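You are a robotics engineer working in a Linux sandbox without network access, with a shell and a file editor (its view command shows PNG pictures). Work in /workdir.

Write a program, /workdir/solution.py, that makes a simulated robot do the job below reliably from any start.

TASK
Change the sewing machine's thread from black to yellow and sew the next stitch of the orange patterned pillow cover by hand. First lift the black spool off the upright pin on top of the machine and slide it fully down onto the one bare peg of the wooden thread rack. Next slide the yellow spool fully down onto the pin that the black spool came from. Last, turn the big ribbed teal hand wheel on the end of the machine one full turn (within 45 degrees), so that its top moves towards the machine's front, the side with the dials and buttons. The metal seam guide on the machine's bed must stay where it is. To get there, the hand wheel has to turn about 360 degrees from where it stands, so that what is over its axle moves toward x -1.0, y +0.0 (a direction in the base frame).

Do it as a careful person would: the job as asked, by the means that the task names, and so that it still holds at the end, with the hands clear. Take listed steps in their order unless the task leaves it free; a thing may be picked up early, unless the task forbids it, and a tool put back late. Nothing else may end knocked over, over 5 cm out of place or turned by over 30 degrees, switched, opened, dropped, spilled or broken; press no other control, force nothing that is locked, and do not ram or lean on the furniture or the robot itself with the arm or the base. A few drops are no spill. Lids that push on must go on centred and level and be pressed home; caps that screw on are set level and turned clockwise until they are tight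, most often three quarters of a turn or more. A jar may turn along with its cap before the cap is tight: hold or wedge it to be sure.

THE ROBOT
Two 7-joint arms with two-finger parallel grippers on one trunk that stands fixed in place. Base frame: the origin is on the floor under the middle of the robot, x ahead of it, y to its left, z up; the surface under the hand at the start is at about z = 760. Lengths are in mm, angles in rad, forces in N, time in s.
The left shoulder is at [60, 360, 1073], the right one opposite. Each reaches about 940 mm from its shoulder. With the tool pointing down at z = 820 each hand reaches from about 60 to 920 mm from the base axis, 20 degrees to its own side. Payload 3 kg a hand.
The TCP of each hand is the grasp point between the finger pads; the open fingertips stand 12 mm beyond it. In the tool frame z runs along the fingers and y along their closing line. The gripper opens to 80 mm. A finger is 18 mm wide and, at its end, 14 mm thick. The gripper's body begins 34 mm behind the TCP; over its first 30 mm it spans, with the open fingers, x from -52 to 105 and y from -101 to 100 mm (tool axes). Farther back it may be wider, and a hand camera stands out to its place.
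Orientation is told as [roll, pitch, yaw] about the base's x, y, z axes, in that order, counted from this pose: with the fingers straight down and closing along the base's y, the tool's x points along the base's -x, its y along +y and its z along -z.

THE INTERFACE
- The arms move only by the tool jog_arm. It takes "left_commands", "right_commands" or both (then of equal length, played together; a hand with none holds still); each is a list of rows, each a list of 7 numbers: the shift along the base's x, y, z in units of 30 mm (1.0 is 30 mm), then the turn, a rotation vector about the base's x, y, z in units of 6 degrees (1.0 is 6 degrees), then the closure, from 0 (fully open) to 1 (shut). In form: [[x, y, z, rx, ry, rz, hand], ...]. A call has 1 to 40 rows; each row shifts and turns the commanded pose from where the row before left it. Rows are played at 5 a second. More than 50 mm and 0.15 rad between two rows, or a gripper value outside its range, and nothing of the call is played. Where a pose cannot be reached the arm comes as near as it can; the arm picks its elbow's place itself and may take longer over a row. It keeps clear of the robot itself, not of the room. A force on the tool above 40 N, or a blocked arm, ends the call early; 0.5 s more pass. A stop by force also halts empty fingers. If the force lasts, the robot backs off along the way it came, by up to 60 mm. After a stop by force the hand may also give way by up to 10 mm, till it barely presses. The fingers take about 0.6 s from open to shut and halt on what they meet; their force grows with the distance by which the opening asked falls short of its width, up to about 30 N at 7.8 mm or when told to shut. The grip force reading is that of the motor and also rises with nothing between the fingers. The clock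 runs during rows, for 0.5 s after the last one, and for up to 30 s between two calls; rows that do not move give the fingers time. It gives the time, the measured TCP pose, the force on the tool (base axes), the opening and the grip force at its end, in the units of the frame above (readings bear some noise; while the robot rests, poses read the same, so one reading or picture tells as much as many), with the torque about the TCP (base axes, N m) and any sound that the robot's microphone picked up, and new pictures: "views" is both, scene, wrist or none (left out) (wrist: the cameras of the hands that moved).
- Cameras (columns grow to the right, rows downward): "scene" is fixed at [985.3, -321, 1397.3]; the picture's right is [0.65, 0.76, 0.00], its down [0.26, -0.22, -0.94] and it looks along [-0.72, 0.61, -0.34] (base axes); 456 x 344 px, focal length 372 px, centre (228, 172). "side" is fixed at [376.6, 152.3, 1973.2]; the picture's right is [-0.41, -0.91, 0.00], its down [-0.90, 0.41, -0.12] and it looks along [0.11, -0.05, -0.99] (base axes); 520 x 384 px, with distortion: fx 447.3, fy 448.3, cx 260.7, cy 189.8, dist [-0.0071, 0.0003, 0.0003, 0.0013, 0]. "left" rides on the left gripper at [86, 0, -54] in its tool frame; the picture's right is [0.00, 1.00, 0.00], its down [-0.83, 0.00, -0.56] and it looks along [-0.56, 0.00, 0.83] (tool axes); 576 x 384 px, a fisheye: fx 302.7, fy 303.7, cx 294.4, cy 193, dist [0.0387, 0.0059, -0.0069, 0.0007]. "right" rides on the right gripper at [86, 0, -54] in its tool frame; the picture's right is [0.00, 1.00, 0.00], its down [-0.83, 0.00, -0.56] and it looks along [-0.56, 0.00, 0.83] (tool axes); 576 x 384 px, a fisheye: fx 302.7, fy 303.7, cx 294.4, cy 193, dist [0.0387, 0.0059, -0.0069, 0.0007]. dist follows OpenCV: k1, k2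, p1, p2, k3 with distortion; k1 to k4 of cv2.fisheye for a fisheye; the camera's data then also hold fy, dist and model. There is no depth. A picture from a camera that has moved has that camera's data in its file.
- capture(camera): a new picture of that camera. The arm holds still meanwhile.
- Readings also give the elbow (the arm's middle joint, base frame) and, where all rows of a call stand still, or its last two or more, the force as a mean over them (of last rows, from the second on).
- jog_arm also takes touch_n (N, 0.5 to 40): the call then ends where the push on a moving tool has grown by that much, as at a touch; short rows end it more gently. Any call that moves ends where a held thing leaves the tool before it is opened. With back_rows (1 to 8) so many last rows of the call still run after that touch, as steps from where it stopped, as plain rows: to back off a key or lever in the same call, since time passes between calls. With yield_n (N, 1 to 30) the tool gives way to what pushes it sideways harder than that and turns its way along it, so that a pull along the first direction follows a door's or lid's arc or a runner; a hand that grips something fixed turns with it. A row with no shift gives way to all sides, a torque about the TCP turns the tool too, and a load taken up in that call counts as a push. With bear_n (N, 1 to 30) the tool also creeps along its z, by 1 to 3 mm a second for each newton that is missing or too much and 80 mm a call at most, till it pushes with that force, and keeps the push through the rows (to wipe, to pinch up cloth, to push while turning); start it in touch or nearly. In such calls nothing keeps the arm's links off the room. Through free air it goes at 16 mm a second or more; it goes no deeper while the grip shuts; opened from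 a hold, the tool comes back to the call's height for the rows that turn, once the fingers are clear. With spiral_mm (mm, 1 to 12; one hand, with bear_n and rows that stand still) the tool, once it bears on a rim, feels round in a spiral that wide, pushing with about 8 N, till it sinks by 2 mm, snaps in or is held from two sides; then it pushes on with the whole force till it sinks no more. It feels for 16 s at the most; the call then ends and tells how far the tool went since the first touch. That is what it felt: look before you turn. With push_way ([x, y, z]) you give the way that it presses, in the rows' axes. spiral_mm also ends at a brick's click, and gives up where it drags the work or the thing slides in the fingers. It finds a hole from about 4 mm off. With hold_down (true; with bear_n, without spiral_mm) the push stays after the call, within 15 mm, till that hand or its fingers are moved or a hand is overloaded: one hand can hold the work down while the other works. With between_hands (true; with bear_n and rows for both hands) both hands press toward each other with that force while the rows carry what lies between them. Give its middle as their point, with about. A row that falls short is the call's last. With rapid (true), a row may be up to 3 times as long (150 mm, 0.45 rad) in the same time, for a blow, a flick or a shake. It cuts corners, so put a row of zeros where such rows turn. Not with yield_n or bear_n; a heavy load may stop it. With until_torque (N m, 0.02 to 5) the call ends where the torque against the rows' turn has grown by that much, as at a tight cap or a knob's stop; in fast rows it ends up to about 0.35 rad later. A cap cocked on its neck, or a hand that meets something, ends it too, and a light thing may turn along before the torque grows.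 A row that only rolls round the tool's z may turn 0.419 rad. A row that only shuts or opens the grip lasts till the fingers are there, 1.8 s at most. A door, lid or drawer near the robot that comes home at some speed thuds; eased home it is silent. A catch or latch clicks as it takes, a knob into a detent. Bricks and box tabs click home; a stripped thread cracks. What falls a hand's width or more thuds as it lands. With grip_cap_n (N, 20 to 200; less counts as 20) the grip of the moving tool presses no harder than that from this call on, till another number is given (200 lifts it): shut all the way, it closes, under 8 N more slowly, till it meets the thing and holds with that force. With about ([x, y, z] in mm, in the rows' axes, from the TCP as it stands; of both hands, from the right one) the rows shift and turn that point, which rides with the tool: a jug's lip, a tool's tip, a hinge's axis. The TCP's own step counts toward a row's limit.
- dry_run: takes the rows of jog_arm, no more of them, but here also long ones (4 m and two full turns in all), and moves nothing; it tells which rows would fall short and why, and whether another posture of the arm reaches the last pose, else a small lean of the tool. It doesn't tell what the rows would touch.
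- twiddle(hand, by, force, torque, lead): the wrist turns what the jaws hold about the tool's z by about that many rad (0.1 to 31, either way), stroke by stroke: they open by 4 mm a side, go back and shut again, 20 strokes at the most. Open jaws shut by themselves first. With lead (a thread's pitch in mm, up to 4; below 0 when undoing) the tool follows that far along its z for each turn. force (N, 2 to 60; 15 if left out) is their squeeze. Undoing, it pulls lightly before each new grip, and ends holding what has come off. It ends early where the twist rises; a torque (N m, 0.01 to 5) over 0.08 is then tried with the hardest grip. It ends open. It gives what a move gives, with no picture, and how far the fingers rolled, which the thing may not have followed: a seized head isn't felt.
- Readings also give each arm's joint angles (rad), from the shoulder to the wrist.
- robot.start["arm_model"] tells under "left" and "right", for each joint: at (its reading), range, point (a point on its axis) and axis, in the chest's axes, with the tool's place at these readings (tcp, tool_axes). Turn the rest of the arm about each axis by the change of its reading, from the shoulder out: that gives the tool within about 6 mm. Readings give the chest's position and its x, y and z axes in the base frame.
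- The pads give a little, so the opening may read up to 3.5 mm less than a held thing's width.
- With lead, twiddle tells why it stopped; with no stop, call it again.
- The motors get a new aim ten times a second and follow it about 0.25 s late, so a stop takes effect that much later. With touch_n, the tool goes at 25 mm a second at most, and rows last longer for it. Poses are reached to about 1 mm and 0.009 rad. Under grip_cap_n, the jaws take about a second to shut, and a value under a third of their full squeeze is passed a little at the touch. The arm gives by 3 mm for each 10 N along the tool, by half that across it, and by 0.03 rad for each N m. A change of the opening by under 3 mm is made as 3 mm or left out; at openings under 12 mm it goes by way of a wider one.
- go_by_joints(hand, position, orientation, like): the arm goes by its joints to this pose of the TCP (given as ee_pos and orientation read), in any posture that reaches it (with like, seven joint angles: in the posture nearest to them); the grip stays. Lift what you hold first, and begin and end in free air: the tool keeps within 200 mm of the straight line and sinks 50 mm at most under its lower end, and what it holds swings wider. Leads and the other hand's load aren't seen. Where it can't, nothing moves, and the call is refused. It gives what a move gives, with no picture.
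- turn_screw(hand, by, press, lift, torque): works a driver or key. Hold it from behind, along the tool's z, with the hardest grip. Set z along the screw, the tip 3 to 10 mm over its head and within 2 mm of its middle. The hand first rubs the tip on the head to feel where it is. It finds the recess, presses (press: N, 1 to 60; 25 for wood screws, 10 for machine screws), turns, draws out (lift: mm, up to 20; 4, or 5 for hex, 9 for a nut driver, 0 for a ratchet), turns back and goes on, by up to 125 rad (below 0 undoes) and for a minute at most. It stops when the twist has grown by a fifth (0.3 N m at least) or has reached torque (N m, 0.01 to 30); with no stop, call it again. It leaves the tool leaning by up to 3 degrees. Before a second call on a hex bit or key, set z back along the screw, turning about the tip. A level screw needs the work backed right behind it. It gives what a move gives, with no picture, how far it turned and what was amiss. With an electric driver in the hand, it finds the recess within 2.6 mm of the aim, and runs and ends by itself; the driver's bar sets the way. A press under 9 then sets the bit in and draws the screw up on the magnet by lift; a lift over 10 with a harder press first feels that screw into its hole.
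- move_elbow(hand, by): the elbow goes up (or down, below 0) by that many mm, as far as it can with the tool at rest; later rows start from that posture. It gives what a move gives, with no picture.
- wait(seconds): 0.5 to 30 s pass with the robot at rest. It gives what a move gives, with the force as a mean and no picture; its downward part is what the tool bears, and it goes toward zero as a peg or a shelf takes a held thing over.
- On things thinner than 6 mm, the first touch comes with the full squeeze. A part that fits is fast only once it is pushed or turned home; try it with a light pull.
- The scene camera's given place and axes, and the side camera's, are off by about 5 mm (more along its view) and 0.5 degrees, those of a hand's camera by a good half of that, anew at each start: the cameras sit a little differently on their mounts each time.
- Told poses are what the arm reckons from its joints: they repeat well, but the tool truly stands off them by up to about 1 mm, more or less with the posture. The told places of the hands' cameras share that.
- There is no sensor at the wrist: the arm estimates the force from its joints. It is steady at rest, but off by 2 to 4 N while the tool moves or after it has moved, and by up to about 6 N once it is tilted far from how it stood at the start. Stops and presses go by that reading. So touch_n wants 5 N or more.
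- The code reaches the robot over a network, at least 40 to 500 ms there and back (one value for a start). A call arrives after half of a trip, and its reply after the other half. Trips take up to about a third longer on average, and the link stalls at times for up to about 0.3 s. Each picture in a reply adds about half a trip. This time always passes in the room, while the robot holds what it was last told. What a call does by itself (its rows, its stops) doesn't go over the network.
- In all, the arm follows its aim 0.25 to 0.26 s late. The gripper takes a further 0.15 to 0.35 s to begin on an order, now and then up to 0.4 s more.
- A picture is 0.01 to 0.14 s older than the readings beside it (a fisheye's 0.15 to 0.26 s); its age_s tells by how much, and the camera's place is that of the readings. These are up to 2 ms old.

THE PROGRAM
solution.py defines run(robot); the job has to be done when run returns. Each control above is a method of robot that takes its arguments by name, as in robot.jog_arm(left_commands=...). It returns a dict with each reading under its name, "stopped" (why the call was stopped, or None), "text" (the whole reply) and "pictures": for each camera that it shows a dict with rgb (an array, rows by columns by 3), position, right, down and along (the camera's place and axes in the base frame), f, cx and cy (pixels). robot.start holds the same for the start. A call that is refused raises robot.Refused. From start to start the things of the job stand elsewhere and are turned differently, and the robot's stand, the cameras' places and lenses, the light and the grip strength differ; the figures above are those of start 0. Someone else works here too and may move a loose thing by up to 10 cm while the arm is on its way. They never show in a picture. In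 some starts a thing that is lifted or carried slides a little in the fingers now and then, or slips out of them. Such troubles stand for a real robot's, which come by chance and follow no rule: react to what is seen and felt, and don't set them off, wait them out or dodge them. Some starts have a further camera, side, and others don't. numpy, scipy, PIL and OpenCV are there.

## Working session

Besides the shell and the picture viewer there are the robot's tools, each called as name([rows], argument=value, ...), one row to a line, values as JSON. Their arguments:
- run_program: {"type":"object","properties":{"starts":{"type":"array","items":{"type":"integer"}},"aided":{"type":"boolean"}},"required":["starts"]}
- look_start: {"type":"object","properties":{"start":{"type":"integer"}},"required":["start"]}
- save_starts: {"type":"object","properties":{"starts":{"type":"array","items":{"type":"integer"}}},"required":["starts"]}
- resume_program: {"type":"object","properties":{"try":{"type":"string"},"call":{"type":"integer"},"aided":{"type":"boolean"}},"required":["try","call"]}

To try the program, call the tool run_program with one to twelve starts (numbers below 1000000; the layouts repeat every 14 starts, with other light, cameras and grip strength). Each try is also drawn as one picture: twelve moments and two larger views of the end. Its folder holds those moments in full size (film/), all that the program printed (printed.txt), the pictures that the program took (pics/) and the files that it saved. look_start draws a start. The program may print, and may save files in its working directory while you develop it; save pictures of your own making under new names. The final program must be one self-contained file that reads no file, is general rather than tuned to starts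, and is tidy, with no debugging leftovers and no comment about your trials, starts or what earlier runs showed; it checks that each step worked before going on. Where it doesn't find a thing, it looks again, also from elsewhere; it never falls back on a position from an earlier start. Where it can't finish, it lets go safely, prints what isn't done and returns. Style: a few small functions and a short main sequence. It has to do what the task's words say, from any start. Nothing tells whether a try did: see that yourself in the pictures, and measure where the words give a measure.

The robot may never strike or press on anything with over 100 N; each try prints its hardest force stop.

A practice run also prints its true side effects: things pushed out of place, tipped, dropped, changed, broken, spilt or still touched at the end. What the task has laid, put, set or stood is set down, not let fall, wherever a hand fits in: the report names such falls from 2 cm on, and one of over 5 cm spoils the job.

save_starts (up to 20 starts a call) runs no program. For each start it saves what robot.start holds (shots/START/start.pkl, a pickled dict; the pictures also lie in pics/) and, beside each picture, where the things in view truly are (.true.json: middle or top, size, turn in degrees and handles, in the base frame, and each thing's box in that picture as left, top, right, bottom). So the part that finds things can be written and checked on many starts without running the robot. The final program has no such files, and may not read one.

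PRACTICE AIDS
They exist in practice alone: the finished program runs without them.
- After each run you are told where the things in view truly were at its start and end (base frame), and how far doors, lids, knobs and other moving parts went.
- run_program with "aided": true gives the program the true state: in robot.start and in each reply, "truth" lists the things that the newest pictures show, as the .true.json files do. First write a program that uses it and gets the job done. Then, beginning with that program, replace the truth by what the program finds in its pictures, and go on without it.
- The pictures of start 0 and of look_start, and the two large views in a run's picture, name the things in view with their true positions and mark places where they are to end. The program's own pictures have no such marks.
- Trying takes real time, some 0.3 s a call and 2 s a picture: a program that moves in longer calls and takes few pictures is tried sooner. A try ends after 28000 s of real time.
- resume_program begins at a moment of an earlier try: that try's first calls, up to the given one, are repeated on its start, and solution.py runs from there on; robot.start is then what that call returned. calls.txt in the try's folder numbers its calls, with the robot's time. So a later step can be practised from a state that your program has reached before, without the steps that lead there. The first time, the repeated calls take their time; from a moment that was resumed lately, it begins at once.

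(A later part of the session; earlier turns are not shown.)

run_program(starts=[101,102,103,104,105,106,107,108,109,110,111,113])

```text
start 101: the program ran to its end; ended at 237 s after 122 calls; force stops 0; side effects: none; picture: runs/008_start101/film.png
truly, at the start (base frame, mm): thread spool middle [722.0, 322.0, 1082.0], turned -90.0 degrees; middle front peg of the thread rack top [406.0, 50.0, 773.0], turned -90.0 degrees; thread spool middle [530.0, 295.0, 788.0], turned -80.0 degrees; spool pin top [722.0, 322.0, 1054.0], turned -90.0 degrees; hand wheel middle [708.0, 190.0, 1006.0], turned to 0.0 degrees (shut 0.0, open 360.0); magnetic seam guide middle [708.0, 476.0, 846.0], turned -90.0 degrees; winder spindle middle [692.0, 254.0, 1062.0], turned to -0.0 degrees (shut 0.0, open 360.0)
truly, at the end (base frame, mm): thread spool middle [406.0, 50.0, 802.0], turned -90.0 degrees; middle front peg of the thread rack top [406.0, 50.0, 773.0], turned -90.0 degrees; thread spool middle [722.0, 322.0, 1082.0], turned -78.0 degrees; spool pin top [722.0, 322.0, 1054.0], turned -90.0 degrees; hand wheel middle [708.0, 190.0, 1006.0], turned to 355.7 degrees (shut 0.0, open 360.0); magnetic seam guide middle [708.0, 476.0, 846.0], turned -90.0 degrees; thread tension dial middle [651.0, 545.0, 1008.0], turned to -0.0 degrees (shut -80.0, open 80.0); take-up lever middle [659.0, 511.0, 1019.0], slid to 0.4 (shut -38.0, open 2.0)
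truly, parts that move: hand wheel turns from 0 (shut) to 360 (open) degrees: 0 at the start, 0 to 355.7 on the way, 355.7 at the end; winder spindle turns from 0 (shut) to 360 (open) degrees: -0 at the start, -0 to -0 on the way, -0 at the end; stitch pattern dial turns from -60 (shut) to 60 (open) degrees: -60 at the start, -60 to -60 on the way, -60 at the end; stitch length dial turns from -90 (shut) to 90 (open) degrees: -30 at the start, -30 to -30 on the way, -30 at the end; speed slider slides from 0 (shut) to 48 (open) mm: 0 at the start, 0 to 0 on the way, 0 at the end; carrying handle turns from 0 (shut) to 90 (open) degrees: -0 at the start, -0 to -0 on the way, -0 at the end; power switch turns from -12 (shut) to 12 (open) degrees: 12 at the start, 12 to 12 on the way, 12 at the end; reverse button slides from 0 (shut) to 4 (open) mm: -0 at the start, -0 to -0 on the way, -0 at the end
Done.

start 102: the program ran to its end; ended at 248 s after 120 calls; force stops 0; side effects: none; picture: runs/008_start102/film.png
truly, at the start (base frame, mm): thread spool middle [672.0, 272.0, 1082.0], turned -90.0 degrees; middle front peg of the thread rack top [356.0, 0.0, 773.0], turned -90.0 degrees; thread spool middle [464.0, 312.0, 788.0], turned -54.0 degrees; spool pin top [672.0, 272.0, 1054.0], turned -90.0 degrees; hand wheel middle [658.0, 140.0, 1006.0], turned to 0.0 degrees (shut 0.0, open 360.0); magnetic seam guide middle [658.0, 426.0, 846.0], turned -90.0 degrees; winder spindle middle [642.0, 204.0, 1062.0], turned to -0.0 degrees (shut 0.0, open 360.0); carrying handle middle [685.0, 365.0, 1060.0], turned to -0.0 degrees (shut 0.0, open 90.0); stitch pattern dial middle [601.0, 210.0, 1008.0], turned to -60.0 degrees (shut -60.0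, open 60.0)
truly, at the end (base frame, mm): thread spool middle [356.0, -1.0, 802.0], turned -90.0 degrees; middle front peg of the thread rack top [356.0, 0.0, 773.0], turned -90.0 degrees; thread spool middle [672.0, 272.0, 1082.0], turned -55.0 degrees; spool pin top [672.0, 272.0, 1054.0], turned -90.0 degrees; hand wheel middle [658.0, 140.0, 1006.0], turned to 358.0 degrees (shut 0.0, open 360.0); magnetic seam guide middle [658.0, 426.0, 846.0], turned -90.0 degrees; thread tension dial middle [601.0, 495.0, 1008.0], turned to 0.0 degrees (shut -80.0, open 80.0); take-up lever middle [609.0, 461.0, 1019.0], slid to 0.2 (shut -38.0, open 2.0); sew button middle [608.0, 426.0, 981.0], slid to -0.0 (shut 0.0, open 4.0)
truly, parts that move: hand wheel turns from 0 (shut) to 360 (open) degrees: 0 at the start, 0 to 358 on the way, 358 at the end; winder spindle turns from 0 (shut) to 360 (open) degrees: -0 at the start, -0 to -0 on the way, -0 at the end; carrying handle turns from 0 (shut) to 90 (open) degrees: -0 at the start, -0 to -0 on the way, -0 at the end; stitch pattern dial turns from -60 (shut) to 60 (open) degrees: -60 at the start, -60 to -60 on the way, -60 at the end; speed slider slides from 0 (shut) to 48 (open) mm: 0 at the start, 0 to 0 on the way, 0 at the end; stitch length dial turns from -90 (shut) to 90 (open) degrees: -30 at the start, -30 to -30 on the way, -30 at the end; reverse button slides from 0 (shut) to 4 (open) mm: -0 at the start, -0 to -0 on the way, -0 at the end; sew button slides from 0 (shut) to 4 (open) mm: -0 at the start, -0 to -0 on the way, -0 at the end
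Done.

start 103: the program ran to its end; ended at 420 s after 209 calls; force stops 0; side effects: none; picture: runs/008_start103/film.png
truly, at the start (base frame, mm): thread spool middle [622.0, 272.0, 1082.0], turned -90.0 degrees; middle front peg of the thread rack top [306.0, 0.0, 773.0], turned -90.0 degrees; thread spool middle [442.0, 228.0, 788.0], turned 70.0 degrees; spool pin top [622.0, 272.0, 1054.0], turned -90.0 degrees; hand wheel middle [608.0, 140.0, 1006.0], turned to 0.0 degrees (shut 0.0, open 360.0); magnetic seam guide middle [608.0, 426.0, 846.0], turned -90.0 degrees; carrying handle middle [635.0, 365.0, 1060.0], turned to -0.0 degrees (shut 0.0, open 90.0); winder spindle middle [592.0, 204.0, 1062.0], turned to -0.0 degrees (shut 0.0, open 360.0); speed slider middle [554.0, 352.0, 982.0], slid to 0.0 (shut 0.0, open 48.0); thread tension dial middle [551.0, 495.0, 1008.0], turned to 0.0 degrees (shut -80.0, open 80.0); reverse button middle [558.0, 396.0, 981.0], slid to -0.0 (shut 0.0, open 4.0); sew button middle [558.0, 426.0, 981.0], slid to -0.0 (shut 0.0, open 4.0); stitch pattern dial middle [551.0, 210.0, 1008.0], turned to -60.0 degrees (shut -60.0, open 60.0); stitch length dial middle [552.0, 210.0, 916.0], turned to -30.0 degrees (shut -90.0, open 90.0); sewing machine middle [583.0, 339.0, 931.0], turned -90.0 degrees
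truly, at the end (base frame, mm): thread spool middle [306.0, 0.0, 802.0], turned -89.0 degrees; middle front peg of the thread rack top [306.0, 0.0, 773.0], turned -90.0 degrees; thread spool middle [622.0, 272.0, 1082.0], turned 104.0 degrees; spool pin top [622.0, 272.0, 1054.0], turned -90.0 degrees; hand wheel middle [608.0, 140.0, 1006.0], turned to 354.9 degrees (shut 0.0, open 360.0); magnetic seam guide middle [608.0, 426.0, 846.0], turned -90.0 degrees; thread tension dial middle [551.0, 495.0, 1008.0], turned to 0.0 degrees (shut -80.0, open 80.0); take-up lever middle [559.0, 461.0, 1019.0], slid to 0.5 (shut -38.0, open 2.0); sew button middle [558.0, 426.0, 981.0], slid to -0.0 (shut 0.0, open 4.0); reverse button middle [558.0, 396.0, 981.0], slid to -0.0 (shut 0.0, open 4.0); speed slider middle [554.0, 352.0, 982.0], slid to 0.0 (shut 0.0, open 48.0)
truly, parts that move: hand wheel turns from 0 (shut) to 360 (open) degrees: 0 at the start, 0 to 354.9 on the way, 354.9 at the end; carrying handle turns from 0 (shut) to 90 (open) degrees: -0 at the start, -0 to -0 on the way, -0 at the end; winder spindle turns from 0 (shut) to 360 (open) degrees: -0 at the start, -0 to -0 on the way, 0 at the end; speed slider slides from 0 (shut) to 48 (open) mm: 0 at the start, 0 to 0 on the way, 0 at the end; thread tension dial turns from -80 (shut) to 80 (open) degrees: 0 at the start, 0 to 0 on the way, 0 at the end; reverse button slides from 0 (shut) to 4 (open) mm: -0 at the start, -0 to -0 on the way, -0 at the end; sew button slides from 0 (shut) to 4 (open) mm: -0 at the start, -0 to -0 on the way, -0 at the end; stitch pattern dial turns from -60 (shut) to 60 (open) degrees: -60 at the start, -60 to -60 on the way, -60 at the end
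Trying again: the left arm did not get to its goal.
Trying again: the left arm did not get to its goal.
Done.

start 104: the program ran to its end; ended at 52 s after 25 calls; force stops 0; side effects: none; picture: runs/008_start104/film.png
truly, at the start (base frame, mm): thread spool middle [722.0, 272.0, 1082.0], turned -90.0 degrees; middle front peg of the thread rack top [406.0, 0.0, 773.0], turned -90.0 degrees; thread spool middle [496.0, 393.0, 788.0], turned 11.0 degrees; spool pin top [722.0, 272.0, 1054.0], turned -90.0 degrees; hand wheel middle [708.0, 140.0, 1006.0], turned to 0.0 degrees (shut 0.0, open 360.0); magnetic seam guide middle [708.0, 426.0, 846.0], turned -90.0 degrees; thread tension dial middle [651.0, 495.0, 1008.0], turned to 0.0 degrees (shut -80.0, open 80.0); speed slider middle [654.0, 352.0, 982.0], slid to 0.0 (shut 0.0, open 48.0); reverse button middle [658.0, 396.0, 981.0], slid to -0.0 (shut 0.0, open 4.0); sew button middle [658.0, 426.0, 981.0], slid to -0.0 (shut 0.0, open 4.0); carrying handle middle [735.0, 365.0, 1060.0], turned to -0.0 degrees (shut 0.0, open 90.0); winder spindle middle [692.0, 204.0, 1062.0], turned to -0.0 degrees (shut 0.0, open 360.0); stitch pattern dial middle [651.0, 210.0, 1008.0], turned to -60.0 degrees (shut -60.0, open 60.0)
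truly, at the end (base frame, mm): thread spool middle [722.0, 272.0, 1082.0], turned -90.0 degrees; middle front peg of the thread rack top [406.0, 0.0, 773.0], turned -90.0 degrees; thread spool middle [496.0, 393.0, 788.0], turned 11.0 degrees; spool pin top [722.0, 272.0, 1054.0], turned -90.0 degrees; hand wheel middle [708.0, 140.0, 1006.0], turned to 0.0 degrees (shut 0.0, open 360.0); magnetic seam guide middle [708.0, 426.0, 846.0], turned -90.0 degrees; thread tension dial middle [651.0, 495.0, 1008.0], turned to 0.0 degrees (shut -80.0, open 80.0)
truly, parts that move: hand wheel turns from 0 (shut) to 360 (open) degrees: 0 at the start, 0 to 0 on the way, 0 at the end; thread tension dial turns from -80 (shut) to 80 (open) degrees: 0 at the start, 0 to 0 on the way, 0 at the end; speed slider slides from 0 (shut) to 48 (open) mm: 0 at the start, 0 to 0 on the way, 0 at the end; reverse button slides from 0 (shut) to 4 (open) mm: -0 at the start, -0 to -0 on the way, -0 at the end; sew button slides from 0 (shut) to 4 (open) mm: -0 at the start, -0 to -0 on the way, -0 at the end; carrying handle turns from 0 (shut) to 90 (open) degrees: -0 at the start, -0 to -0 on the way, -0 at the end; winder spindle turns from 0 (shut) to 360 (open) degrees: -0 at the start, -0 to -0 on the way, -0 at the end; stitch pattern dial turns from -60 (shut) to 60 (open) degrees: -60 at the start, -60 to -60 on the way, -60 at the end
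Stopped: the left arm has no clear way.
Not done: black spool onto the rack; yellow spool onto the machine; one turn of the hand wheel.

start 105: the program ran to its end; ended at 349 s after 183 calls; force stops 0; side effects: none; picture: runs/008_start105/film.png
truly, at the start (base frame, mm): thread spool middle [672.0, 222.0, 1082.0], turned -90.0 degrees; middle front peg of the thread rack top [356.0, -50.0, 773.0], turned -90.0 degrees; thread spool middle [490.0, 248.0, 788.0], turned 156.0 degrees; spool pin top [672.0, 222.0, 1054.0], turned -90.0 degrees; hand wheel middle [658.0, 90.0, 1006.0], turned to 0.0 degrees (shut 0.0, open 360.0); magnetic seam guide middle [658.0, 376.0, 846.0], turned -90.0 degrees; carrying handle middle [685.0, 315.0, 1060.0], turned to -0.0 degrees (shut 0.0, open 90.0); thread tension dial middle [601.0, 445.0, 1008.0], turned to 0.0 degrees (shut -80.0, open 80.0); winder spindle middle [642.0, 154.0, 1062.0], turned to -0.0 degrees (shut 0.0, open 360.0); speed slider middle [604.0, 302.0, 982.0], slid to 0.0 (shut 0.0, open 48.0); reverse button middle [608.0, 346.0, 981.0], slid to -0.0 (shut 0.0, open 4.0); sew button middle [608.0, 376.0, 981.0], slid to -0.0 (shut 0.0, open 4.0); stitch pattern dial middle [601.0, 160.0, 1008.0], turned to -60.0 degrees (shut -60.0, open 60.0)
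truly, at the end (base frame, mm): thread spool middle [357.0, -50.0, 802.0], turned -90.0 degrees; middle front peg of the thread rack top [356.0, -50.0, 773.0], turned -90.0 degrees; thread spool middle [673.0, 222.0, 1082.0], turned 157.0 degrees; spool pin top [672.0, 222.0, 1054.0], turned -90.0 degrees; hand wheel middle [658.0, 90.0, 1006.0], turned to 359.5 degrees (shut 0.0, open 360.0); magnetic seam guide middle [658.0, 376.0, 846.0], turned -90.0 degrees; thread tension dial middle [601.0, 445.0, 1008.0], turned to 0.0 degrees (shut -80.0, open 80.0); take-up lever middle [609.0, 411.0, 1019.0], slid to 0.0 (shut -38.0, open 2.0)
truly, parts that move: hand wheel turns from 0 (shut) to 360 (open) degrees: 0 at the start, 0 to 359.5 on the way, 359.5 at the end; carrying handle turns from 0 (shut) to 90 (open) degrees: -0 at the start, -0 to -0 on the way, -0 at the end; thread tension dial turns from -80 (shut) to 80 (open) degrees: 0 at the start, 0 to 0 on the way, 0 at the end; winder spindle turns from 0 (shut) to 360 (open) degrees: -0 at the start, -0 to -0 on the way, 0 at the end; speed slider slides from 0 (shut) to 48 (open) mm: 0 at the start, 0 to 0 on the way, 0 at the end; reverse button slides from 0 (shut) to 4 (open) mm: -0 at the start, -0 to -0 on the way, -0 at the end; sew button slides from 0 (shut) to 4 (open) mm: -0 at the start, -0 to -0 on the way, -0 at the end; stitch pattern dial turns from -60 (shut) to 60 (open) degrees: -60 at the start, -60 to -60 on the way, -60 at the end
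Trying again: the left arm did not get to its goal.
Done.

start 106: the program ran to its end; ended at 203 s after 118 calls; force stops 16, the hardest at 79 N; side effects: none; picture: runs/008_start106/film.png
truly, at the start (base frame, mm): thread spool middle [672.0, 322.0, 1082.0], turned -90.0 degrees; middle front peg of the thread rack top [356.0, 50.0, 773.0], turned -90.0 degrees; thread spool middle [467.0, 320.0, 788.0], turned 89.0 degrees; spool pin top [672.0, 322.0, 1054.0], turned -90.0 degrees; hand wheel middle [658.0, 190.0, 1006.0], turned to 0.0 degrees (shut 0.0, open 360.0); magnetic seam guide middle [658.0, 476.0, 846.0], turned -90.0 degrees; winder spindle middle [642.0, 254.0, 1062.0], turned to -0.0 degrees (shut 0.0, open 360.0); stitch pattern dial middle [601.0, 260.0, 1008.0], turned to -60.0 degrees (shut -60.0, open 60.0); carrying handle middle [685.0, 415.0, 1060.0], turned to -0.0 degrees (shut 0.0, open 90.0); speed slider middle [604.0, 402.0, 982.0], slid to 0.0 (shut 0.0, open 48.0); reverse button middle [608.0, 446.0, 981.0], slid to -0.0 (shut 0.0, open 4.0); sew button middle [608.0, 476.0, 981.0], slid to -0.0 (shut 0.0, open 4.0); thread tension dial middle [601.0, 545.0, 1008.0], turned to 0.0 degrees (shut -80.0, open 80.0)
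truly, at the end (base frame, mm): thread spool middle [671.0, 323.0, 1082.0], turned -168.0 degrees; middle front peg of the thread rack top [356.0, 50.0, 773.0], turned -90.0 degrees; thread spool middle [467.0, 320.0, 788.0], turned 89.0 degrees; spool pin top [672.0, 323.0, 1054.0], turned -89.0 degrees; hand wheel middle [659.0, 191.0, 1006.0], turned to 0.8 degrees (shut 0.0, open 360.0); magnetic seam guide middle [656.0, 477.0, 846.0], turned -89.0 degrees; thread tension dial middle [599.0, 545.0, 1008.0], turned to 0.0 degrees (shut -80.0, open 80.0); sew button middle [606.0, 476.0, 981.0], slid to -0.0 (shut 0.0, open 4.0); reverse button middle [606.0, 446.0, 981.0], slid to -0.0 (shut 0.0, open 4.0); speed slider middle [603.0, 402.0, 982.0], slid to 0.0 (shut 0.0, open 48.0)
truly, parts that move: hand wheel turns from 0 (shut) to 360 (open) degrees: 0 at the start, 0 to 0.8 on the way, 0.8 at the end; winder spindle turns from 0 (shut) to 360 (open) degrees: -0 at the start, -0 to -0 on the way, -0 at the end; stitch pattern dial turns from -60 (shut) to 60 (open) degrees: -60 at the start, -60 to -60 on the way, -60 at the end; carrying handle turns from 0 (shut) to 90 (open) degrees: -0 at the start, -0 to -0 on the way, -0 at the end; speed slider slides from 0 (shut) to 48 (open) mm: 0 at the start, 0 to 0 on the way, 0 at the end; reverse button slides from 0 (shut) to 4 (open) mm: -0 at the start, -0 to -0 on the way, -0 at the end; sew button slides from 0 (shut) to 4 (open) mm: -0 at the start, -0 to -0 on the way, -0 at the end; thread tension dial turns from -80 (shut) to 80 (open) degrees: 0 at the start, 0 to 0 on the way, 0 at the end
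Trying again: the left arm did not get to its goal.
Trying again: the left arm did not get to its goal.
Trying again: the left arm did not get to its goal.
Trying again: the left arm did not get to its goal.
Trying again: the left arm did not get to its goal.
Trying again: the left arm did not get to its goal.
Trying again: the left arm did not get to its goal.
Trying again: the left arm did not get to its goal.
Trying again: the left arm did not get to its goal.
Trying again: the left arm did not get to its goal.
Trying again: the left arm did not get to its goal.
Trying again: the left arm did not get to its goal.
Trying again: the left arm did not get to its goal.
Trying again: the left arm did not get to its goal.
Trying again: the left arm did not get to its goal.
Trying again: the left arm did not get to its goal.
Stopped: the black spool could not be put on.
Not done: black spool onto the rack; yellow spool onto the machine; one turn of the hand wheel.

start 107: the program ran to its end; ended at 250 s after 120 calls; force stops 0; side effects: none; picture: runs/008_start107/film.png
truly, at the start (base frame, mm): thread spool middle [672.0, 272.0, 1082.0], turned -90.0 degrees; middle front peg of the thread rack top [356.0, 0.0, 773.0], turned -90.0 degrees; thread spool middle [430.0, 369.0, 788.0], turned 48.0 degrees; spool pin top [672.0, 272.0, 1054.0], turned -90.0 degrees; hand wheel middle [658.0, 140.0, 1006.0], turned to 0.0 degrees (shut 0.0, open 360.0); magnetic seam guide middle [658.0, 426.0, 846.0], turned -90.0 degrees; winder spindle middle [642.0, 204.0, 1062.0], turned to -0.0 degrees (shut 0.0, open 360.0); carrying handle middle [685.0, 365.0, 1060.0], turned to -0.0 degrees (shut 0.0, open 90.0); stitch pattern dial middle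 [601.0, 210.0, 1008.0], turned to -60.0 degrees (shut -60.0, open 60.0); speed slider middle [604.0, 352.0, 982.0], slid to 0.0 (shut 0.0, open 48.0); reverse button middle [608.0, 396.0, 981.0], slid to -0.0 (shut 0.0, open 4.0); sew button middle [608.0, 426.0, 981.0], slid to -0.0 (shut 0.0, open 4.0); thread tension dial middle [601.0, 495.0, 1008.0], turned to 0.0 degrees (shut -80.0, open 80.0); stitch length dial middle [602.0, 210.0, 916.0], turned to -30.0 degrees (shut -90.0, open 90.0)
truly, at the end (base frame, mm): thread spool middle [355.0, 0.0, 802.0], turned -90.0 degrees; middle front peg of the thread rack top [356.0, 0.0, 773.0], turned -90.0 degrees; thread spool middle [673.0, 271.0, 1082.0], turned 48.0 degrees; spool pin top [672.0, 272.0, 1054.0], turned -90.0 degrees; hand wheel middle [658.0, 140.0, 1006.0], turned to 361.0 degrees (shut 0.0, open 360.0); magnetic seam guide middle [658.0, 426.0, 846.0], turned -90.0 degrees; thread tension dial middle [601.0, 495.0, 1008.0], turned to 0.0 degrees (shut -80.0, open 80.0); take-up lever middle [609.0, 461.0, 1018.0], slid to -0.1 (shut -38.0, open 2.0); sew button middle [608.0, 426.0, 981.0], slid to -0.0 (shut 0.0, open 4.0)
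truly, parts that move: hand wheel turns from 0 (shut) to 360 (open) degrees: 0 at the start, 0 to 361 on the way, 361 at the end; winder spindle turns from 0 (shut) to 360 (open) degrees: -0 at the start, -0 to -0 on the way, 0 at the end; carrying handle turns from 0 (shut) to 90 (open) degrees: -0 at the start, -0 to -0 on the way, -0 at the end; stitch pattern dial turns from -60 (shut) to 60 (open) degrees: -60 at the start, -60 to -60 on the way, -60 at the end; speed slider slides from 0 (shut) to 48 (open) mm: 0 at the start, 0 to 0 on the way, 0 at the end; reverse button slides from 0 (shut) to 4 (open) mm: -0 at the start, -0 to -0 on the way, -0 at the end; sew button slides from 0 (shut) to 4 (open) mm: -0 at the start, -0 to -0 on the way, -0 at the end; thread tension dial turns from -80 (shut) to 80 (open) degrees: 0 at the start, 0 to 0 on the way, 0 at the end
Done.

start 108: the program ran to its end; ended at 333 s after 200 calls; force stops 0; side effects: none; picture: runs/008_start108/film.png
truly, at the start (base frame, mm): thread spool middle [672.0, 272.0, 1082.0], turned -90.0 degrees; middle front peg of the thread rack top [356.0, 0.0, 773.0], turned -90.0 degrees; thread spool middle [483.0, 435.0, 788.0], turned -128.0 degrees; spool pin top [672.0, 272.0, 1054.0], turned -90.0 degrees; hand wheel middle [658.0, 140.0, 1006.0], turned to 0.0 degrees (shut 0.0, open 360.0); magnetic seam guide middle [658.0, 426.0, 846.0], turned -90.0 degrees; carrying handle middle [685.0, 365.0, 1060.0], turned to -0.0 degrees (shut 0.0, open 90.0); winder spindle middle [642.0, 204.0, 1062.0], turned to -0.0 degrees (shut 0.0, open 360.0); stitch pattern dial middle [601.0, 210.0, 1008.0], turned to -60.0 degrees (shut -60.0, open 60.0); speed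 slider middle [604.0, 352.0, 982.0], slid to 0.0 (shut 0.0, open 48.0); thread tension dial middle [601.0, 495.0, 1008.0], turned to 0.0 degrees (shut -80.0, open 80.0); reverse button middle [608.0, 396.0, 981.0], slid to -0.0 (shut 0.0, open 4.0); sew button middle [608.0, 426.0, 981.0], slid to -0.0 (shut 0.0, open 4.0)
truly, at the end (base frame, mm): thread spool middle [355.0, 0.0, 802.0], turned -90.0 degrees; middle front peg of the thread rack top [356.0, 0.0, 773.0], turned -90.0 degrees; thread spool middle [672.0, 273.0, 1082.0], turned -125.0 degrees; spool pin top [672.0, 272.0, 1054.0], turned -90.0 degrees; hand wheel middle [658.0, 140.0, 1006.0], turned to 360.4 degrees (shut 0.0, open 360.0); magnetic seam guide middle [658.0, 426.0, 846.0], turned -90.0 degrees; thread tension dial middle [601.0, 495.0, 1008.0], turned to -0.0 degrees (shut -80.0, open 80.0); take-up lever middle [609.0, 461.0, 1018.0], slid to -0.0 (shut -38.0, open 2.0); sew button middle [608.0, 426.0, 981.0], slid to -0.0 (shut 0.0, open 4.0)
truly, parts that move: hand wheel turns from 0 (shut) to 360 (open) degrees: 0 at the start, 0 to 360.7 on the way, 360.4 at the end; carrying handle turns from 0 (shut) to 90 (open) degrees: -0 at the start, -0 to -0 on the way, -0 at the end; winder spindle turns from 0 (shut) to 360 (open) degrees: -0 at the start, -0 to -0 on the way, -0 at the end; stitch pattern dial turns from -60 (shut) to 60 (open) degrees: -60 at the start, -60 to -60 on the way, -60 at the end; speed slider slides from 0 (shut) to 48 (open) mm: 0 at the start, 0 to 0 on the way, 0 at the end; thread tension dial turns from -80 (shut) to 80 (open) degrees: 0 at the start, 0 to 0 on the way, -0 at the end; reverse button slides from 0 (shut) to 4 (open) mm: -0 at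 the start, -0 to -0 on the way, -0 at the end; sew button slides from 0 (shut) to 4 (open) mm: -0 at the start, -0 to -0 on the way, -0 at the end
Done.

start 109: the program ran to its end; ended at 413 s after 236 calls; force stops 0; side effects: none; picture: runs/008_start109/film.png
truly, at the start (base frame, mm): thread spool middle [672.0, 322.0, 1082.0], turned -90.0 degrees; middle front peg of the thread rack top [356.0, 50.0, 773.0], turned -90.0 degrees; thread spool middle [427.0, 513.0, 788.0], turned -38.0 degrees; spool pin top [672.0, 322.0, 1054.0], turned -90.0 degrees; hand wheel middle [658.0, 190.0, 1006.0], turned to 0.0 degrees (shut 0.0, open 360.0); magnetic seam guide middle [658.0, 476.0, 846.0], turned -90.0 degrees; winder spindle middle [642.0, 254.0, 1062.0], turned to -0.0 degrees (shut 0.0, open 360.0); stitch pattern dial middle [601.0, 260.0, 1008.0], turned to -60.0 degrees (shut -60.0, open 60.0); carrying handle middle [685.0, 415.0, 1060.0], turned to -0.0 degrees (shut 0.0, open 90.0); speed slider middle [604.0, 402.0, 982.0], slid to 0.0 (shut 0.0, open 48.0); reverse button middle [608.0, 446.0, 981.0], slid to -0.0 (shut 0.0, open 4.0); sew button middle [608.0, 476.0, 981.0], slid to -0.0 (shut 0.0, open 4.0); thread tension dial middle [601.0, 545.0, 1008.0], turned to 0.0 degrees (shut -80.0, open 80.0)
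truly, at the end (base frame, mm): thread spool middle [356.0, 49.0, 802.0], turned -90.0 degrees; middle front peg of the thread rack top [356.0, 50.0, 773.0], turned -90.0 degrees; thread spool middle [672.0, 322.0, 1082.0], turned -34.0 degrees; spool pin top [672.0, 322.0, 1054.0], turned -90.0 degrees; hand wheel middle [658.0, 190.0, 1006.0], turned to 361.5 degrees (shut 0.0, open 360.0); magnetic seam guide middle [658.0, 476.0, 846.0], turned -90.0 degrees; thread tension dial middle [601.0, 545.0, 1008.0], turned to -0.0 degrees (shut -80.0, open 80.0); take-up lever middle [609.0, 511.0, 1018.0], slid to -0.2 (shut -38.0, open 2.0); sew button middle [608.0, 476.0, 981.0], slid to -0.0 (shut 0.0, open 4.0); reverse button middle [608.0, 446.0, 981.0], slid to -0.0 (shut 0.0, open 4.0)
truly, parts that move: hand wheel turns from 0 (shut) to 360 (open) degrees: 0 at the start, 0 to 361.5 on the way, 361.5 at the end; winder spindle turns from 0 (shut) to 360 (open) degrees: -0 at the start, -0 to -0 on the way, 0 at the end; stitch pattern dial turns from -60 (shut) to 60 (open) degrees: -60 at the start, -60 to -60 on the way, -60 at the end; carrying handle turns from 0 (shut) to 90 (open) degrees: -0 at the start, -0 to -0 on the way, -0 at the end; speed slider slides from 0 (shut) to 48 (open) mm: 0 at the start, 0 to 0 on the way, 0 at the end; reverse button slides from 0 (shut) to 4 (open) mm: -0 at the start, -0 to -0 on the way, -0 at the end; sew button slides from 0 (shut) to 4 (open) mm: -0 at the start, -0 to -0 on the way, -0 at the end; thread tension dial turns from -80 (shut) to 80 (open) degrees: 0 at the start, 0 to 0 on the way, -0 at the end
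Trying again: the yellow spool did not go on.
Done.

start 110: the program ran to its end; ended at 262 s after 120 calls; force stops 0; side effects: none; picture: runs/008_start110/film.png
truly, at the start (base frame, mm): thread spool middle [672.0, 272.0, 1082.0], turned -90.0 degrees; middle front peg of the thread rack top [356.0, 0.0, 773.0], turned -90.0 degrees; thread spool middle [476.0, 298.0, 788.0], turned -106.0 degrees; spool pin top [672.0, 272.0, 1054.0], turned -90.0 degrees; hand wheel middle [658.0, 140.0, 1006.0], turned to 0.0 degrees (shut 0.0, open 360.0); magnetic seam guide middle [658.0, 426.0, 846.0], turned -90.0 degrees; carrying handle middle [685.0, 365.0, 1060.0], turned to -0.0 degrees (shut 0.0, open 90.0); thread tension dial middle [601.0, 495.0, 1008.0], turned to 0.0 degrees (shut -80.0, open 80.0); winder spindle middle [642.0, 204.0, 1062.0], turned to -0.0 degrees (shut 0.0, open 360.0); sew button middle [608.0, 426.0, 981.0], slid to -0.0 (shut 0.0, open 4.0); reverse button middle [608.0, 396.0, 981.0], slid to -0.0 (shut 0.0, open 4.0); speed slider middle [604.0, 352.0, 982.0], slid to 0.0 (shut 0.0, open 48.0); stitch pattern dial middle [601.0, 210.0, 1008.0], turned to -60.0 degrees (shut -60.0, open 60.0)
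truly, at the end (base frame, mm): thread spool middle [356.0, 0.0, 802.0], turned -90.0 degrees; middle front peg of the thread rack top [356.0, 0.0, 773.0], turned -90.0 degrees; thread spool middle [673.0, 272.0, 1082.0], turned -112.0 degrees; spool pin top [672.0, 272.0, 1054.0], turned -90.0 degrees; hand wheel middle [658.0, 140.0, 1006.0], turned to 358.9 degrees (shut 0.0, open 360.0); magnetic seam guide middle [658.0, 426.0, 846.0], turned -90.0 degrees; thread tension dial middle [601.0, 495.0, 1008.0], turned to 0.0 degrees (shut -80.0, open 80.0); take-up lever middle [609.0, 461.0, 1019.0], slid to 0.1 (shut -38.0, open 2.0); sew button middle [608.0, 426.0, 981.0], slid to -0.0 (shut 0.0, open 4.0)
truly, parts that move: hand wheel turns from 0 (shut) to 360 (open) degrees: 0 at the start, 0 to 358.9 on the way, 358.9 at the end; carrying handle turns from 0 (shut) to 90 (open) degrees: -0 at the start, -0 to -0 on the way, -0 at the end; thread tension dial turns from -80 (shut) to 80 (open) degrees: 0 at the start, 0 to 0 on the way, 0 at the end; winder spindle turns from 0 (shut) to 360 (open) degrees: -0 at the start, -0 to -0 on the way, 0 at the end; sew button slides from 0 (shut) to 4 (open) mm: -0 at the start, -0 to -0 on the way, -0 at the end; reverse button slides from 0 (shut) to 4 (open) mm: -0 at the start, -0 to -0 on the way, -0 at the end; speed slider slides from 0 (shut) to 48 (open) mm: 0 at the start, 0 to 0 on the way, 0 at the end; stitch pattern dial turns from -60 (shut) to 60 (open) degrees: -60 at the start, -60 to -60 on the way, -60 at the end
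Done.

start 111: the program ran to its end; ended at 241 s after 120 calls; force stops 0; side effects: none; picture: runs/008_start111/film.png
truly, at the start (base frame, mm): thread spool middle [672.0, 222.0, 1082.0], turned -90.0 degrees; middle front peg of the thread rack top [356.0, -50.0, 773.0], turned -90.0 degrees; thread spool middle [470.0, 304.0, 788.0], turned -111.0 degrees; spool pin top [672.0, 222.0, 1054.0], turned -90.0 degrees; hand wheel middle [658.0, 90.0, 1006.0], turned to 0.0 degrees (shut 0.0, open 360.0); magnetic seam guide middle [658.0, 376.0, 846.0], turned -90.0 degrees; thread tension dial middle [601.0, 445.0, 1008.0], turned to 0.0 degrees (shut -80.0, open 80.0); carrying handle middle [685.0, 315.0, 1060.0], turned to -0.0 degrees (shut 0.0, open 90.0); sew button middle [608.0, 376.0, 981.0], slid to -0.0 (shut 0.0, open 4.0); reverse button middle [608.0, 346.0, 981.0], slid to -0.0 (shut 0.0, open 4.0); speed slider middle [604.0, 302.0, 982.0], slid to 0.0 (shut 0.0, open 48.0); winder spindle middle [642.0, 154.0, 1062.0], turned to -0.0 degrees (shut 0.0, open 360.0); stitch pattern dial middle [601.0, 160.0, 1008.0], turned to -60.0 degrees (shut -60.0, open 60.0); presser foot lever middle [719.0, 410.0, 957.0], turned to -0.0 degrees (shut 0.0, open 70.0)
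truly, at the end (base frame, mm): thread spool middle [356.0, -50.0, 802.0], turned -90.0 degrees; middle front peg of the thread rack top [356.0, -50.0, 773.0], turned -90.0 degrees; thread spool middle [672.0, 222.0, 1082.0], turned -112.0 degrees; spool pin top [672.0, 222.0, 1054.0], turned -90.0 degrees; hand wheel middle [658.0, 90.0, 1006.0], turned to 360.3 degrees (shut 0.0, open 360.0); magnetic seam guide middle [658.0, 376.0, 846.0], turned -90.0 degrees; thread tension dial middle [601.0, 445.0, 1008.0], turned to -0.0 degrees (shut -80.0, open 80.0); take-up lever middle [609.0, 411.0, 1018.0], slid to -0.0 (shut -38.0, open 2.0)
truly, parts that move: hand wheel turns from 0 (shut) to 360 (open) degrees: 0 at the start, 0 to 360.3 on the way, 360.3 at the end; thread tension dial turns from -80 (shut) to 80 (open) degrees: 0 at the start, 0 to 0 on the way, -0 at the end; carrying handle turns from 0 (shut) to 90 (open) degrees: -0 at the start, -0 to -0 on the way, -0 at the end; sew button slides from 0 (shut) to 4 (open) mm: -0 at the start, -0 to -0 on the way, -0 at the end; reverse button slides from 0 (shut) to 4 (open) mm: -0 at the start, -0 to -0 on the way, -0 at the end; speed slider slides from 0 (shut) to 48 (open) mm: 0 at the start, 0 to 0 on the way, 0 at the end; winder spindle turns from 0 (shut) to 360 (open) degrees: -0 at the start, -0 to -0 on the way, -0 at the end; stitch pattern dial turns from -60 (shut) to 60 (open) degrees: -60 at the start, -60 to -60 on the way, -60 at the end
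Done.

start 113: the program ran to its end; ended at 53 s after 25 calls; force stops 0; side effects: none; picture: runs/008_start113/film.png
truly, at the start (base frame, mm): thread spool middle [722.0, 272.0, 1082.0], turned -90.0 degrees; middle front peg of the thread rack top [406.0, 0.0, 773.0], turned -90.0 degrees; thread spool middle [531.0, 200.0, 788.0], turned -24.0 degrees; spool pin top [722.0, 272.0, 1054.0], turned -90.0 degrees; hand wheel middle [708.0, 140.0, 1006.0], turned to 0.0 degrees (shut 0.0, open 360.0); magnetic seam guide middle [708.0, 426.0, 846.0], turned -90.0 degrees; winder spindle middle [692.0, 204.0, 1062.0], turned to -0.0 degrees (shut 0.0, open 360.0); stitch pattern dial middle [651.0, 210.0, 1008.0], turned to -60.0 degrees (shut -60.0, open 60.0); carrying handle middle [735.0, 365.0, 1060.0], turned to -0.0 degrees (shut 0.0, open 90.0); speed slider middle [654.0, 352.0, 982.0], slid to 0.0 (shut 0.0, open 48.0); reverse button middle [658.0, 396.0, 981.0], slid to -0.0 (shut 0.0, open 4.0); sew button middle [658.0, 426.0, 981.0], slid to -0.0 (shut 0.0, open 4.0); thread tension dial middle [651.0, 495.0, 1008.0], turned to 0.0 degrees (shut -80.0, open 80.0)
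truly, at the end (base frame, mm): thread spool middle [722.0, 272.0, 1082.0], turned -90.0 degrees; middle front peg of the thread rack top [406.0, 0.0, 773.0], turned -90.0 degrees; thread spool middle [531.0, 200.0, 788.0], turned -24.0 degrees; spool pin top [722.0, 272.0, 1054.0], turned -90.0 degrees; hand wheel middle [708.0, 140.0, 1006.0], turned to 0.0 degrees (shut 0.0, open 360.0); magnetic seam guide middle [708.0, 426.0, 846.0], turned -90.0 degrees; thread tension dial middle [651.0, 495.0, 1008.0], turned to 0.0 degrees (shut -80.0, open 80.0)
truly, parts that move: hand wheel turns from 0 (shut) to 360 (open) degrees: 0 at the start, 0 to 0 on the way, 0 at the end; winder spindle turns from 0 (shut) to 360 (open) degrees: -0 at the start, -0 to -0 on the way, -0 at the end; stitch pattern dial turns from -60 (shut) to 60 (open) degrees: -60 at the start, -60 to -60 on the way, -60 at the end; carrying handle turns from 0 (shut) to 90 (open) degrees: -0 at the start, -0 to -0 on the way, -0 at the end; speed slider slides from 0 (shut) to 48 (open) mm: 0 at the start, 0 to 0 on the way, 0 at the end; reverse button slides from 0 (shut) to 4 (open) mm: -0 at the start, -0 to -0 on the way, -0 at the end; sew button slides from 0 (shut) to 4 (open) mm: -0 at the start, -0 to -0 on the way, -0 at the end; thread tension dial turns from -80 (shut) to 80 (open) degrees: 0 at the start, 0 to 0 on the way, 0 at the end
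Stopped: the left arm has no clear way.
Not done: black spool onto the rack; yellow spool onto the machine; one turn of the hand wheel.
```

```bash
cd /workdir
tail -n 22 runs/008_start104/out.txt | cut -c1-180; echo; tail -n 8 runs/008_start113/out.txt | cut -c1-180; echo; sed -n 1,62p runs/008_start106/out.txt | cut -c1-190; grep real runs/008*/out.txt
```

```text
    heading 148.50 0.07
    heading 150.75 0.07
    heading -78.50 0.03
    heading 173.00 0.07
l 27.7 [ 500. -140. 1240.    0.    0.    0.] [-1.2 -0.3 -0.1] F [-1.3 -2.6  1.9] w 80.0 pic4 
    guesses [(0.94, [723, 276, 1082, 0, 0, 28]), (0.77, [726, 168, 850, 28, 0, 0]), (0.77, [786, 225, 770, 28, 0, 0]), (0.74, [777, 216, 784, 28, 0, 0]), (0.7, [726, 162, 868, 0, 0
    heading -2.50 0.09
    heading 9.75 0.11
    heading 23.00 0.11
    heading 23.00 0.11
    heading -36.75 0.10
    heading 30.00 0.10
    heading -85.00 0.19
l 32.0 [ 330.  150. 1240.    0.   10.    0.] [-1.1 -0.4 -0.1] F [ 0.5 -1.5  0.6] w 80.0 pic5 
    see_rack (array([431.51,   0.96, 830.  ]), np.float64(0.08220181798723347))
l 35.7 [ 338.3    1.  1041.6    0.     0.     0. ] [-1.7  0.4  0.4] F [-1.5  0.5  0.4] w 80.0 pic6 
l 38.9 [400.4 -36.1 975.2   0.    0.   50. ] [-1.6 -0.3 -0.1] F [-1.2 -1.2 -0.2] w 80.0 pic7 
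l 42.7 [ 433.3    1.  1080.9    0.    25.     0. ] [-0.9  0.  -0. ] F [-1.2 -1.3  0.7] w 80.0 pic8 
l 46.6 [ 342.7  127.8 1132.9    0.     0.   -55. ] [-1.1 -0.7 -0.1] F [-0.4 -1.9  1.3] w 80.0 pic9 
l 50.6 [ 300.  600. 1250.    0.    0.    0.] [-1.5 -0.3 -0.2] F [ 0.1 -1.   1.3] w 80.0  
r 51.5 [ 300. -600. 1250.    0.    0.    0.] [-0.1  0.1 -0.2] F [ 1.1 -1.2 -1.4] w 80.0  
    real 57.83 cpu 5.81

    see_rack (array([428.43,   2.21, 830.  ]), np.float64(0.30775240017239586))
l 36.1 [ 357.6    2.2 1008.4    0.     0.     0. ] [-0.7 -0.1  1.2] F [0.4 0.1 0.4] w 80.0 pic6 
l 38.6 [ 362.3  -36.  1016.7    0.     0.    30. ] [-0.4 -0.   0.5] F [-0.9 -0.8 -0.7] w 80.0 pic7 
l 41.9 [ 430.3    2.2 1080.9    0.    25.     0. ] [-0.6  0.6  0.4] F [-1.3 -2.  -1. ] w 80.0 pic8 
l 46.1 [400.7  41.9 975.2   0.    0.  -55. ] [-1.   0.3  0.9] F [-0.4 -1.2  0.3] w 80.0 pic9 
l 51.6 [ 300.  600. 1250.    0.    0.    0.] [-0.4  1.1  1.1] F [-0.2 -1.2 -1.3] w 80.0  
r 52.5 [ 300. -600. 1250.    0.    0.    0.] [-0.6 -0.1 -0.7] F [-0.5 -2.   0.5] w 80.0  
    real 59.29 cpu 7.82

r 4.4 [ 300. -600. 1250.    0.    0.    0.] [-0.6  0.   0. ] F [-0.1  1.2 -0.3] w 80.1  
l 7.6 [ 500.  150. 1240.    0.    0.    0.] [ 0.4  0.  -0.2] F [ 0.7 -0.6 -1.2] w 80.1 pic0 
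    guesses [(0.83, [670, 324, 1064, 20, 20, 0]), (0.68, [602, 549, 850, 28, 0, 0]), (0.68, [898, 486, 850, 28, 0, 0]), (0.67, [988, 549, 770, -24, 14, 0]), (0.67, [976, 540, 784, -24, 14, 0
    heading -5.75 0.24
    heading 167.00 0.11
    heading -25.75 0.22
    heading 3.00 0.19
    heading 5.25 0.19
    heading -79.75 0.20
    heading -79.75 0.20
    heading -143.00 0.12
    heading -79.75 0.19
    heading -79.00 0.20
    heading -64.75 0.23
    heading 87.25 0.04
    heading -74.00 0.24
    heading -78.00 0.21
    heading -78.00 0.21
    heading 1.75 0.06
    heading -158.50 0.09
    heading -8.00 0.05
    heading 10.25 0.12
    heading -136.25 0.12
l 11.5 [ 330.  150. 1240.    0.   10.    0.] [0.1 0.3 0.3] F [0.4 0.3 0.6] w 80.1 pic1 
    see_rack (array([378.02,  51.54, 830.  ]), np.float64(0.032902462272849944))
l 15.1 [ 307.2   51.5 1008.4    0.     0.     0. ] [-0.   0.1 -0. ] F [ 1.3  2.1 -0.2] w 80.1 pic2 
l 18.3 [361.3  31.6 942.    0.    0.   50. ] [-0.1  0.1  0.4] F [ 1.7 -0.8 -0.8] w 80.1 pic3 
l 22.1 [403.4  51.5 932.6   0.   25.    0. ] [0.3 1.1 0.7] F [ 1.6 -0.4 -1.3] w 80.1 pic4 
l 26.1 [363.1  72.8 942.    0.    0.  -55. ] [-0.2  0.5  1. ] F [ 1.3  0.7 -0.8] w 80.1 pic5 
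l 29.8 [ 378.9   54.   963.8    0.    15.  -110. ] [0.3 0.1 1.5] F [ 1.1 -0.1 -1.6] w 80.1 pic6 
    mount [-0.88  2.47  6.62 -0.13  0.18 -0.19] [0.04 0.19 0.34] [9, 9, 9, 9, 10]
    see_rack (array([380.49,  50.8 , 830.23]), np.float64(-0.3300123897615636))
    taken [5 5 0 5 5 5 5 5 5 5]
l 34.0 [ 519.   298.4 1165.     0.     0.  -134.5] [0.2 0.1 0.8] F [ 2.3 -0.3 -2.4] w 80.1  
l 35.7 [ 494.   322.9 1165.     0.     0.  -134.5] [-0.2 -0.7  1. ] F [ 1.8 -0.6 -2.7] w 80.1 pic7 
l 37.6 [ 543.9  273.8 1165.     0.     0.  -134.5] [ 0.2 -0.5  0.5] F [ 1.5 -0.6 -1.9] w 80.1 pic8 
l 39.4 [ 519.   298.4 1165.     0.     0.  -134.5] [-0.1 -0.3  1.2] F [ 1.3 -0.7 -0.1] w 80.1 pic9 
    guesses [(0.47, [448, 333, 1065, -14, 24, 0]), (0.2, [448, 303, 1065, 27, 7, 0]), (0.0, [448, 306, 1082, 0, 0, 28])]
    fit_spool [ 449.07  333.82 1067.19   -6.47   25.57    9.4 ] 0.03 -0.12 fit#0
    fit_spool [ 509.42  287.51 1068.64   -3.53   -3.08   27.61] 0.12 0.00 fit#1
l 45.4 [ 500.  440. 1240.    0.    0.    0.] [-0.9  0.3  1.5] F [ 1.3 -0.3 -1.2] w 80.1 pic10 
    guesses [(0.68, [986, 173, 771, 24, 14, 0]), (0.6, [638, 434, 771, 0, 28, 0]), (0.54, [731, 377, 788, 0, 0, 28]), (0.53, [734, 455, 771, 0, 28, 0]), (0.51, [734, 365, 771, 0, 28, 0])]
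l 48.5 [828.9 327.6 981.7   0.  -20.  -44.5] [-152.4   51.7  120.4] F [-2.1  0.4  1.3] w 80.1  stopped in row 9 (left hand): the force on the tool passed its limit a
    TROUBLE the left arm did not get to its goal
l 49.8 [ 676.5  379.3 1102.1    0.   -10.8  -24. ] [ 0.   0.3 -0.7] F [-1.1  0.9  1. ] w 80.1  
l 51.8 [ 676.5  379.3 1162.1    0.   -10.8  -24. ] [ 0.1  0.3 -0.8] F [ 1.5  1.1 -1.1] w 80.1  
l 54.6 [ 500.  440. 1240.    0.    0.    0.] [ 0.5  0.1 -0.9] F [ 2.  -0.4 -0.8] w 80.1 pic11 
    guesses [(0.63, [985, 172, 771, 24, 14, 0]), (0.62, [640, 436, 771, 0, 28, 0]), (0.55, [721, 376, 771, 28, 0, 0]), (0.54, [736, 457, 771, 0, 28, 0]), (0.53, [733, 451, 788, 0, 0, 28])]
l 57.7 [827.3 326.8 981.7   0.  -20.  -44.5] [-149.9   54.6  117.3] F [-2.7  2.   0.5] w 79.8  stopped in row 9 (left hand): the force on the tool passed its limit a
    TROUBLE the left arm did not get to its goal
l 59.0 [ 677.4  381.4 1099.     0.   -10.8  -24. ] [-0.3  0.1 -0.3] F [-3.3  2.1  0.5] w 79.8  
l 61.1 [ 677.4  381.4 1159.     0.   -10.8  -24. ] [ 0.1 -1.1  0.5] F [ 1.3 -0.6 -0.4] w 80.1  
l 63.9 [ 500.  440. 1240.    0.    0.    0.] [ 0.1 -1.3 -0.3] F [ 1.  -0.8 -2.1] w 80.1 pic12 
    guesses [(0.66, [984, 174, 771, 24, 14, 0]), (0.61, [639, 432, 771, 0, 28, 0]), (0.58, [735, 366, 771, 0, 28, 0]), (0.52, [735, 375, 788, 0, 0, 28]), (0.48, [735, 447, 771, 0, 28, 0])]
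l 67.1 [826.9 329.1 981.7   0.  -20.  -44.5] [-151.5   50.   119.4] F [-1.3  0.   1.8] w 80.1  stopped in row 9 (left hand): the force on the tool passed its limit a
    TROUBLE the left arm did not get to its goal
l 68.4 [ 675.4  379.1 1101.1    0.   -10.8  -24. ] [ 0.   0.3 -0.1] F [ 1.4 -1.2 -0.9] w 80.1  
l 70.5 [ 675.4  379.1 1161.1    0.   -10.8  -24. ] [-0.2  0.3 -0.4] F [ 0.8 -0.5 -1.2] w 80.1  
l 73.3 [ 500.  440. 1240.    0.    0.    0.] [0.3 0.2 0. ] F [-0.2 -1.7  0.1] w 80.1 pic13 
    guesses [(0.72, [735, 365, 771, 0, 28, 0]), (0.68, [984, 173, 771, 24, 14, 0]), (0.61, [639, 434, 771, 0, 28, 0]), (0.55, [735, 446, 771, 0, 28, 0]), (0.52, [729, 377, 788, 0, 0, 28])]
l 77.9 [734.9 399.3 846.4   0.  -20.  -89.5] [-65.5  12.3 221.4] F [0.2 0.7 2.3] w 80.1  stopped in row 15 (left hand): the force on the tool passed its limit 
    TROUBLE the left arm did not get to its goal
runs/008_start101/out.txt:    real 2992.38 cpu 11.02
runs/008_start102/out.txt:    real 3123.47 cpu 9.37
runs/008_start103/out.txt:    real 5084.82 cpu 28.45
runs/008_start104/out.txt:    real 57.83 cpu 5.81
runs/008_start105/out.txt:    real 2990.86 cpu 19.51
runs/008_start106/out.txt:    real 2734.01 cpu 14.71
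runs/008_start107/out.txt:    real 3146.24 cpu 10.07
runs/008_start108/out.txt:    real 4072.21 cpu 11.39
runs/008_start109/out.txt:    real 5106.31 cpu 20.60
runs/008_start110/out.txt:    real 3263.71 cpu 10.74
runs/008_start111/out.txt:    real 3085.93 cpu 9.35
runs/008_start113/out.txt:    real 59.29 cpu 7.82
```

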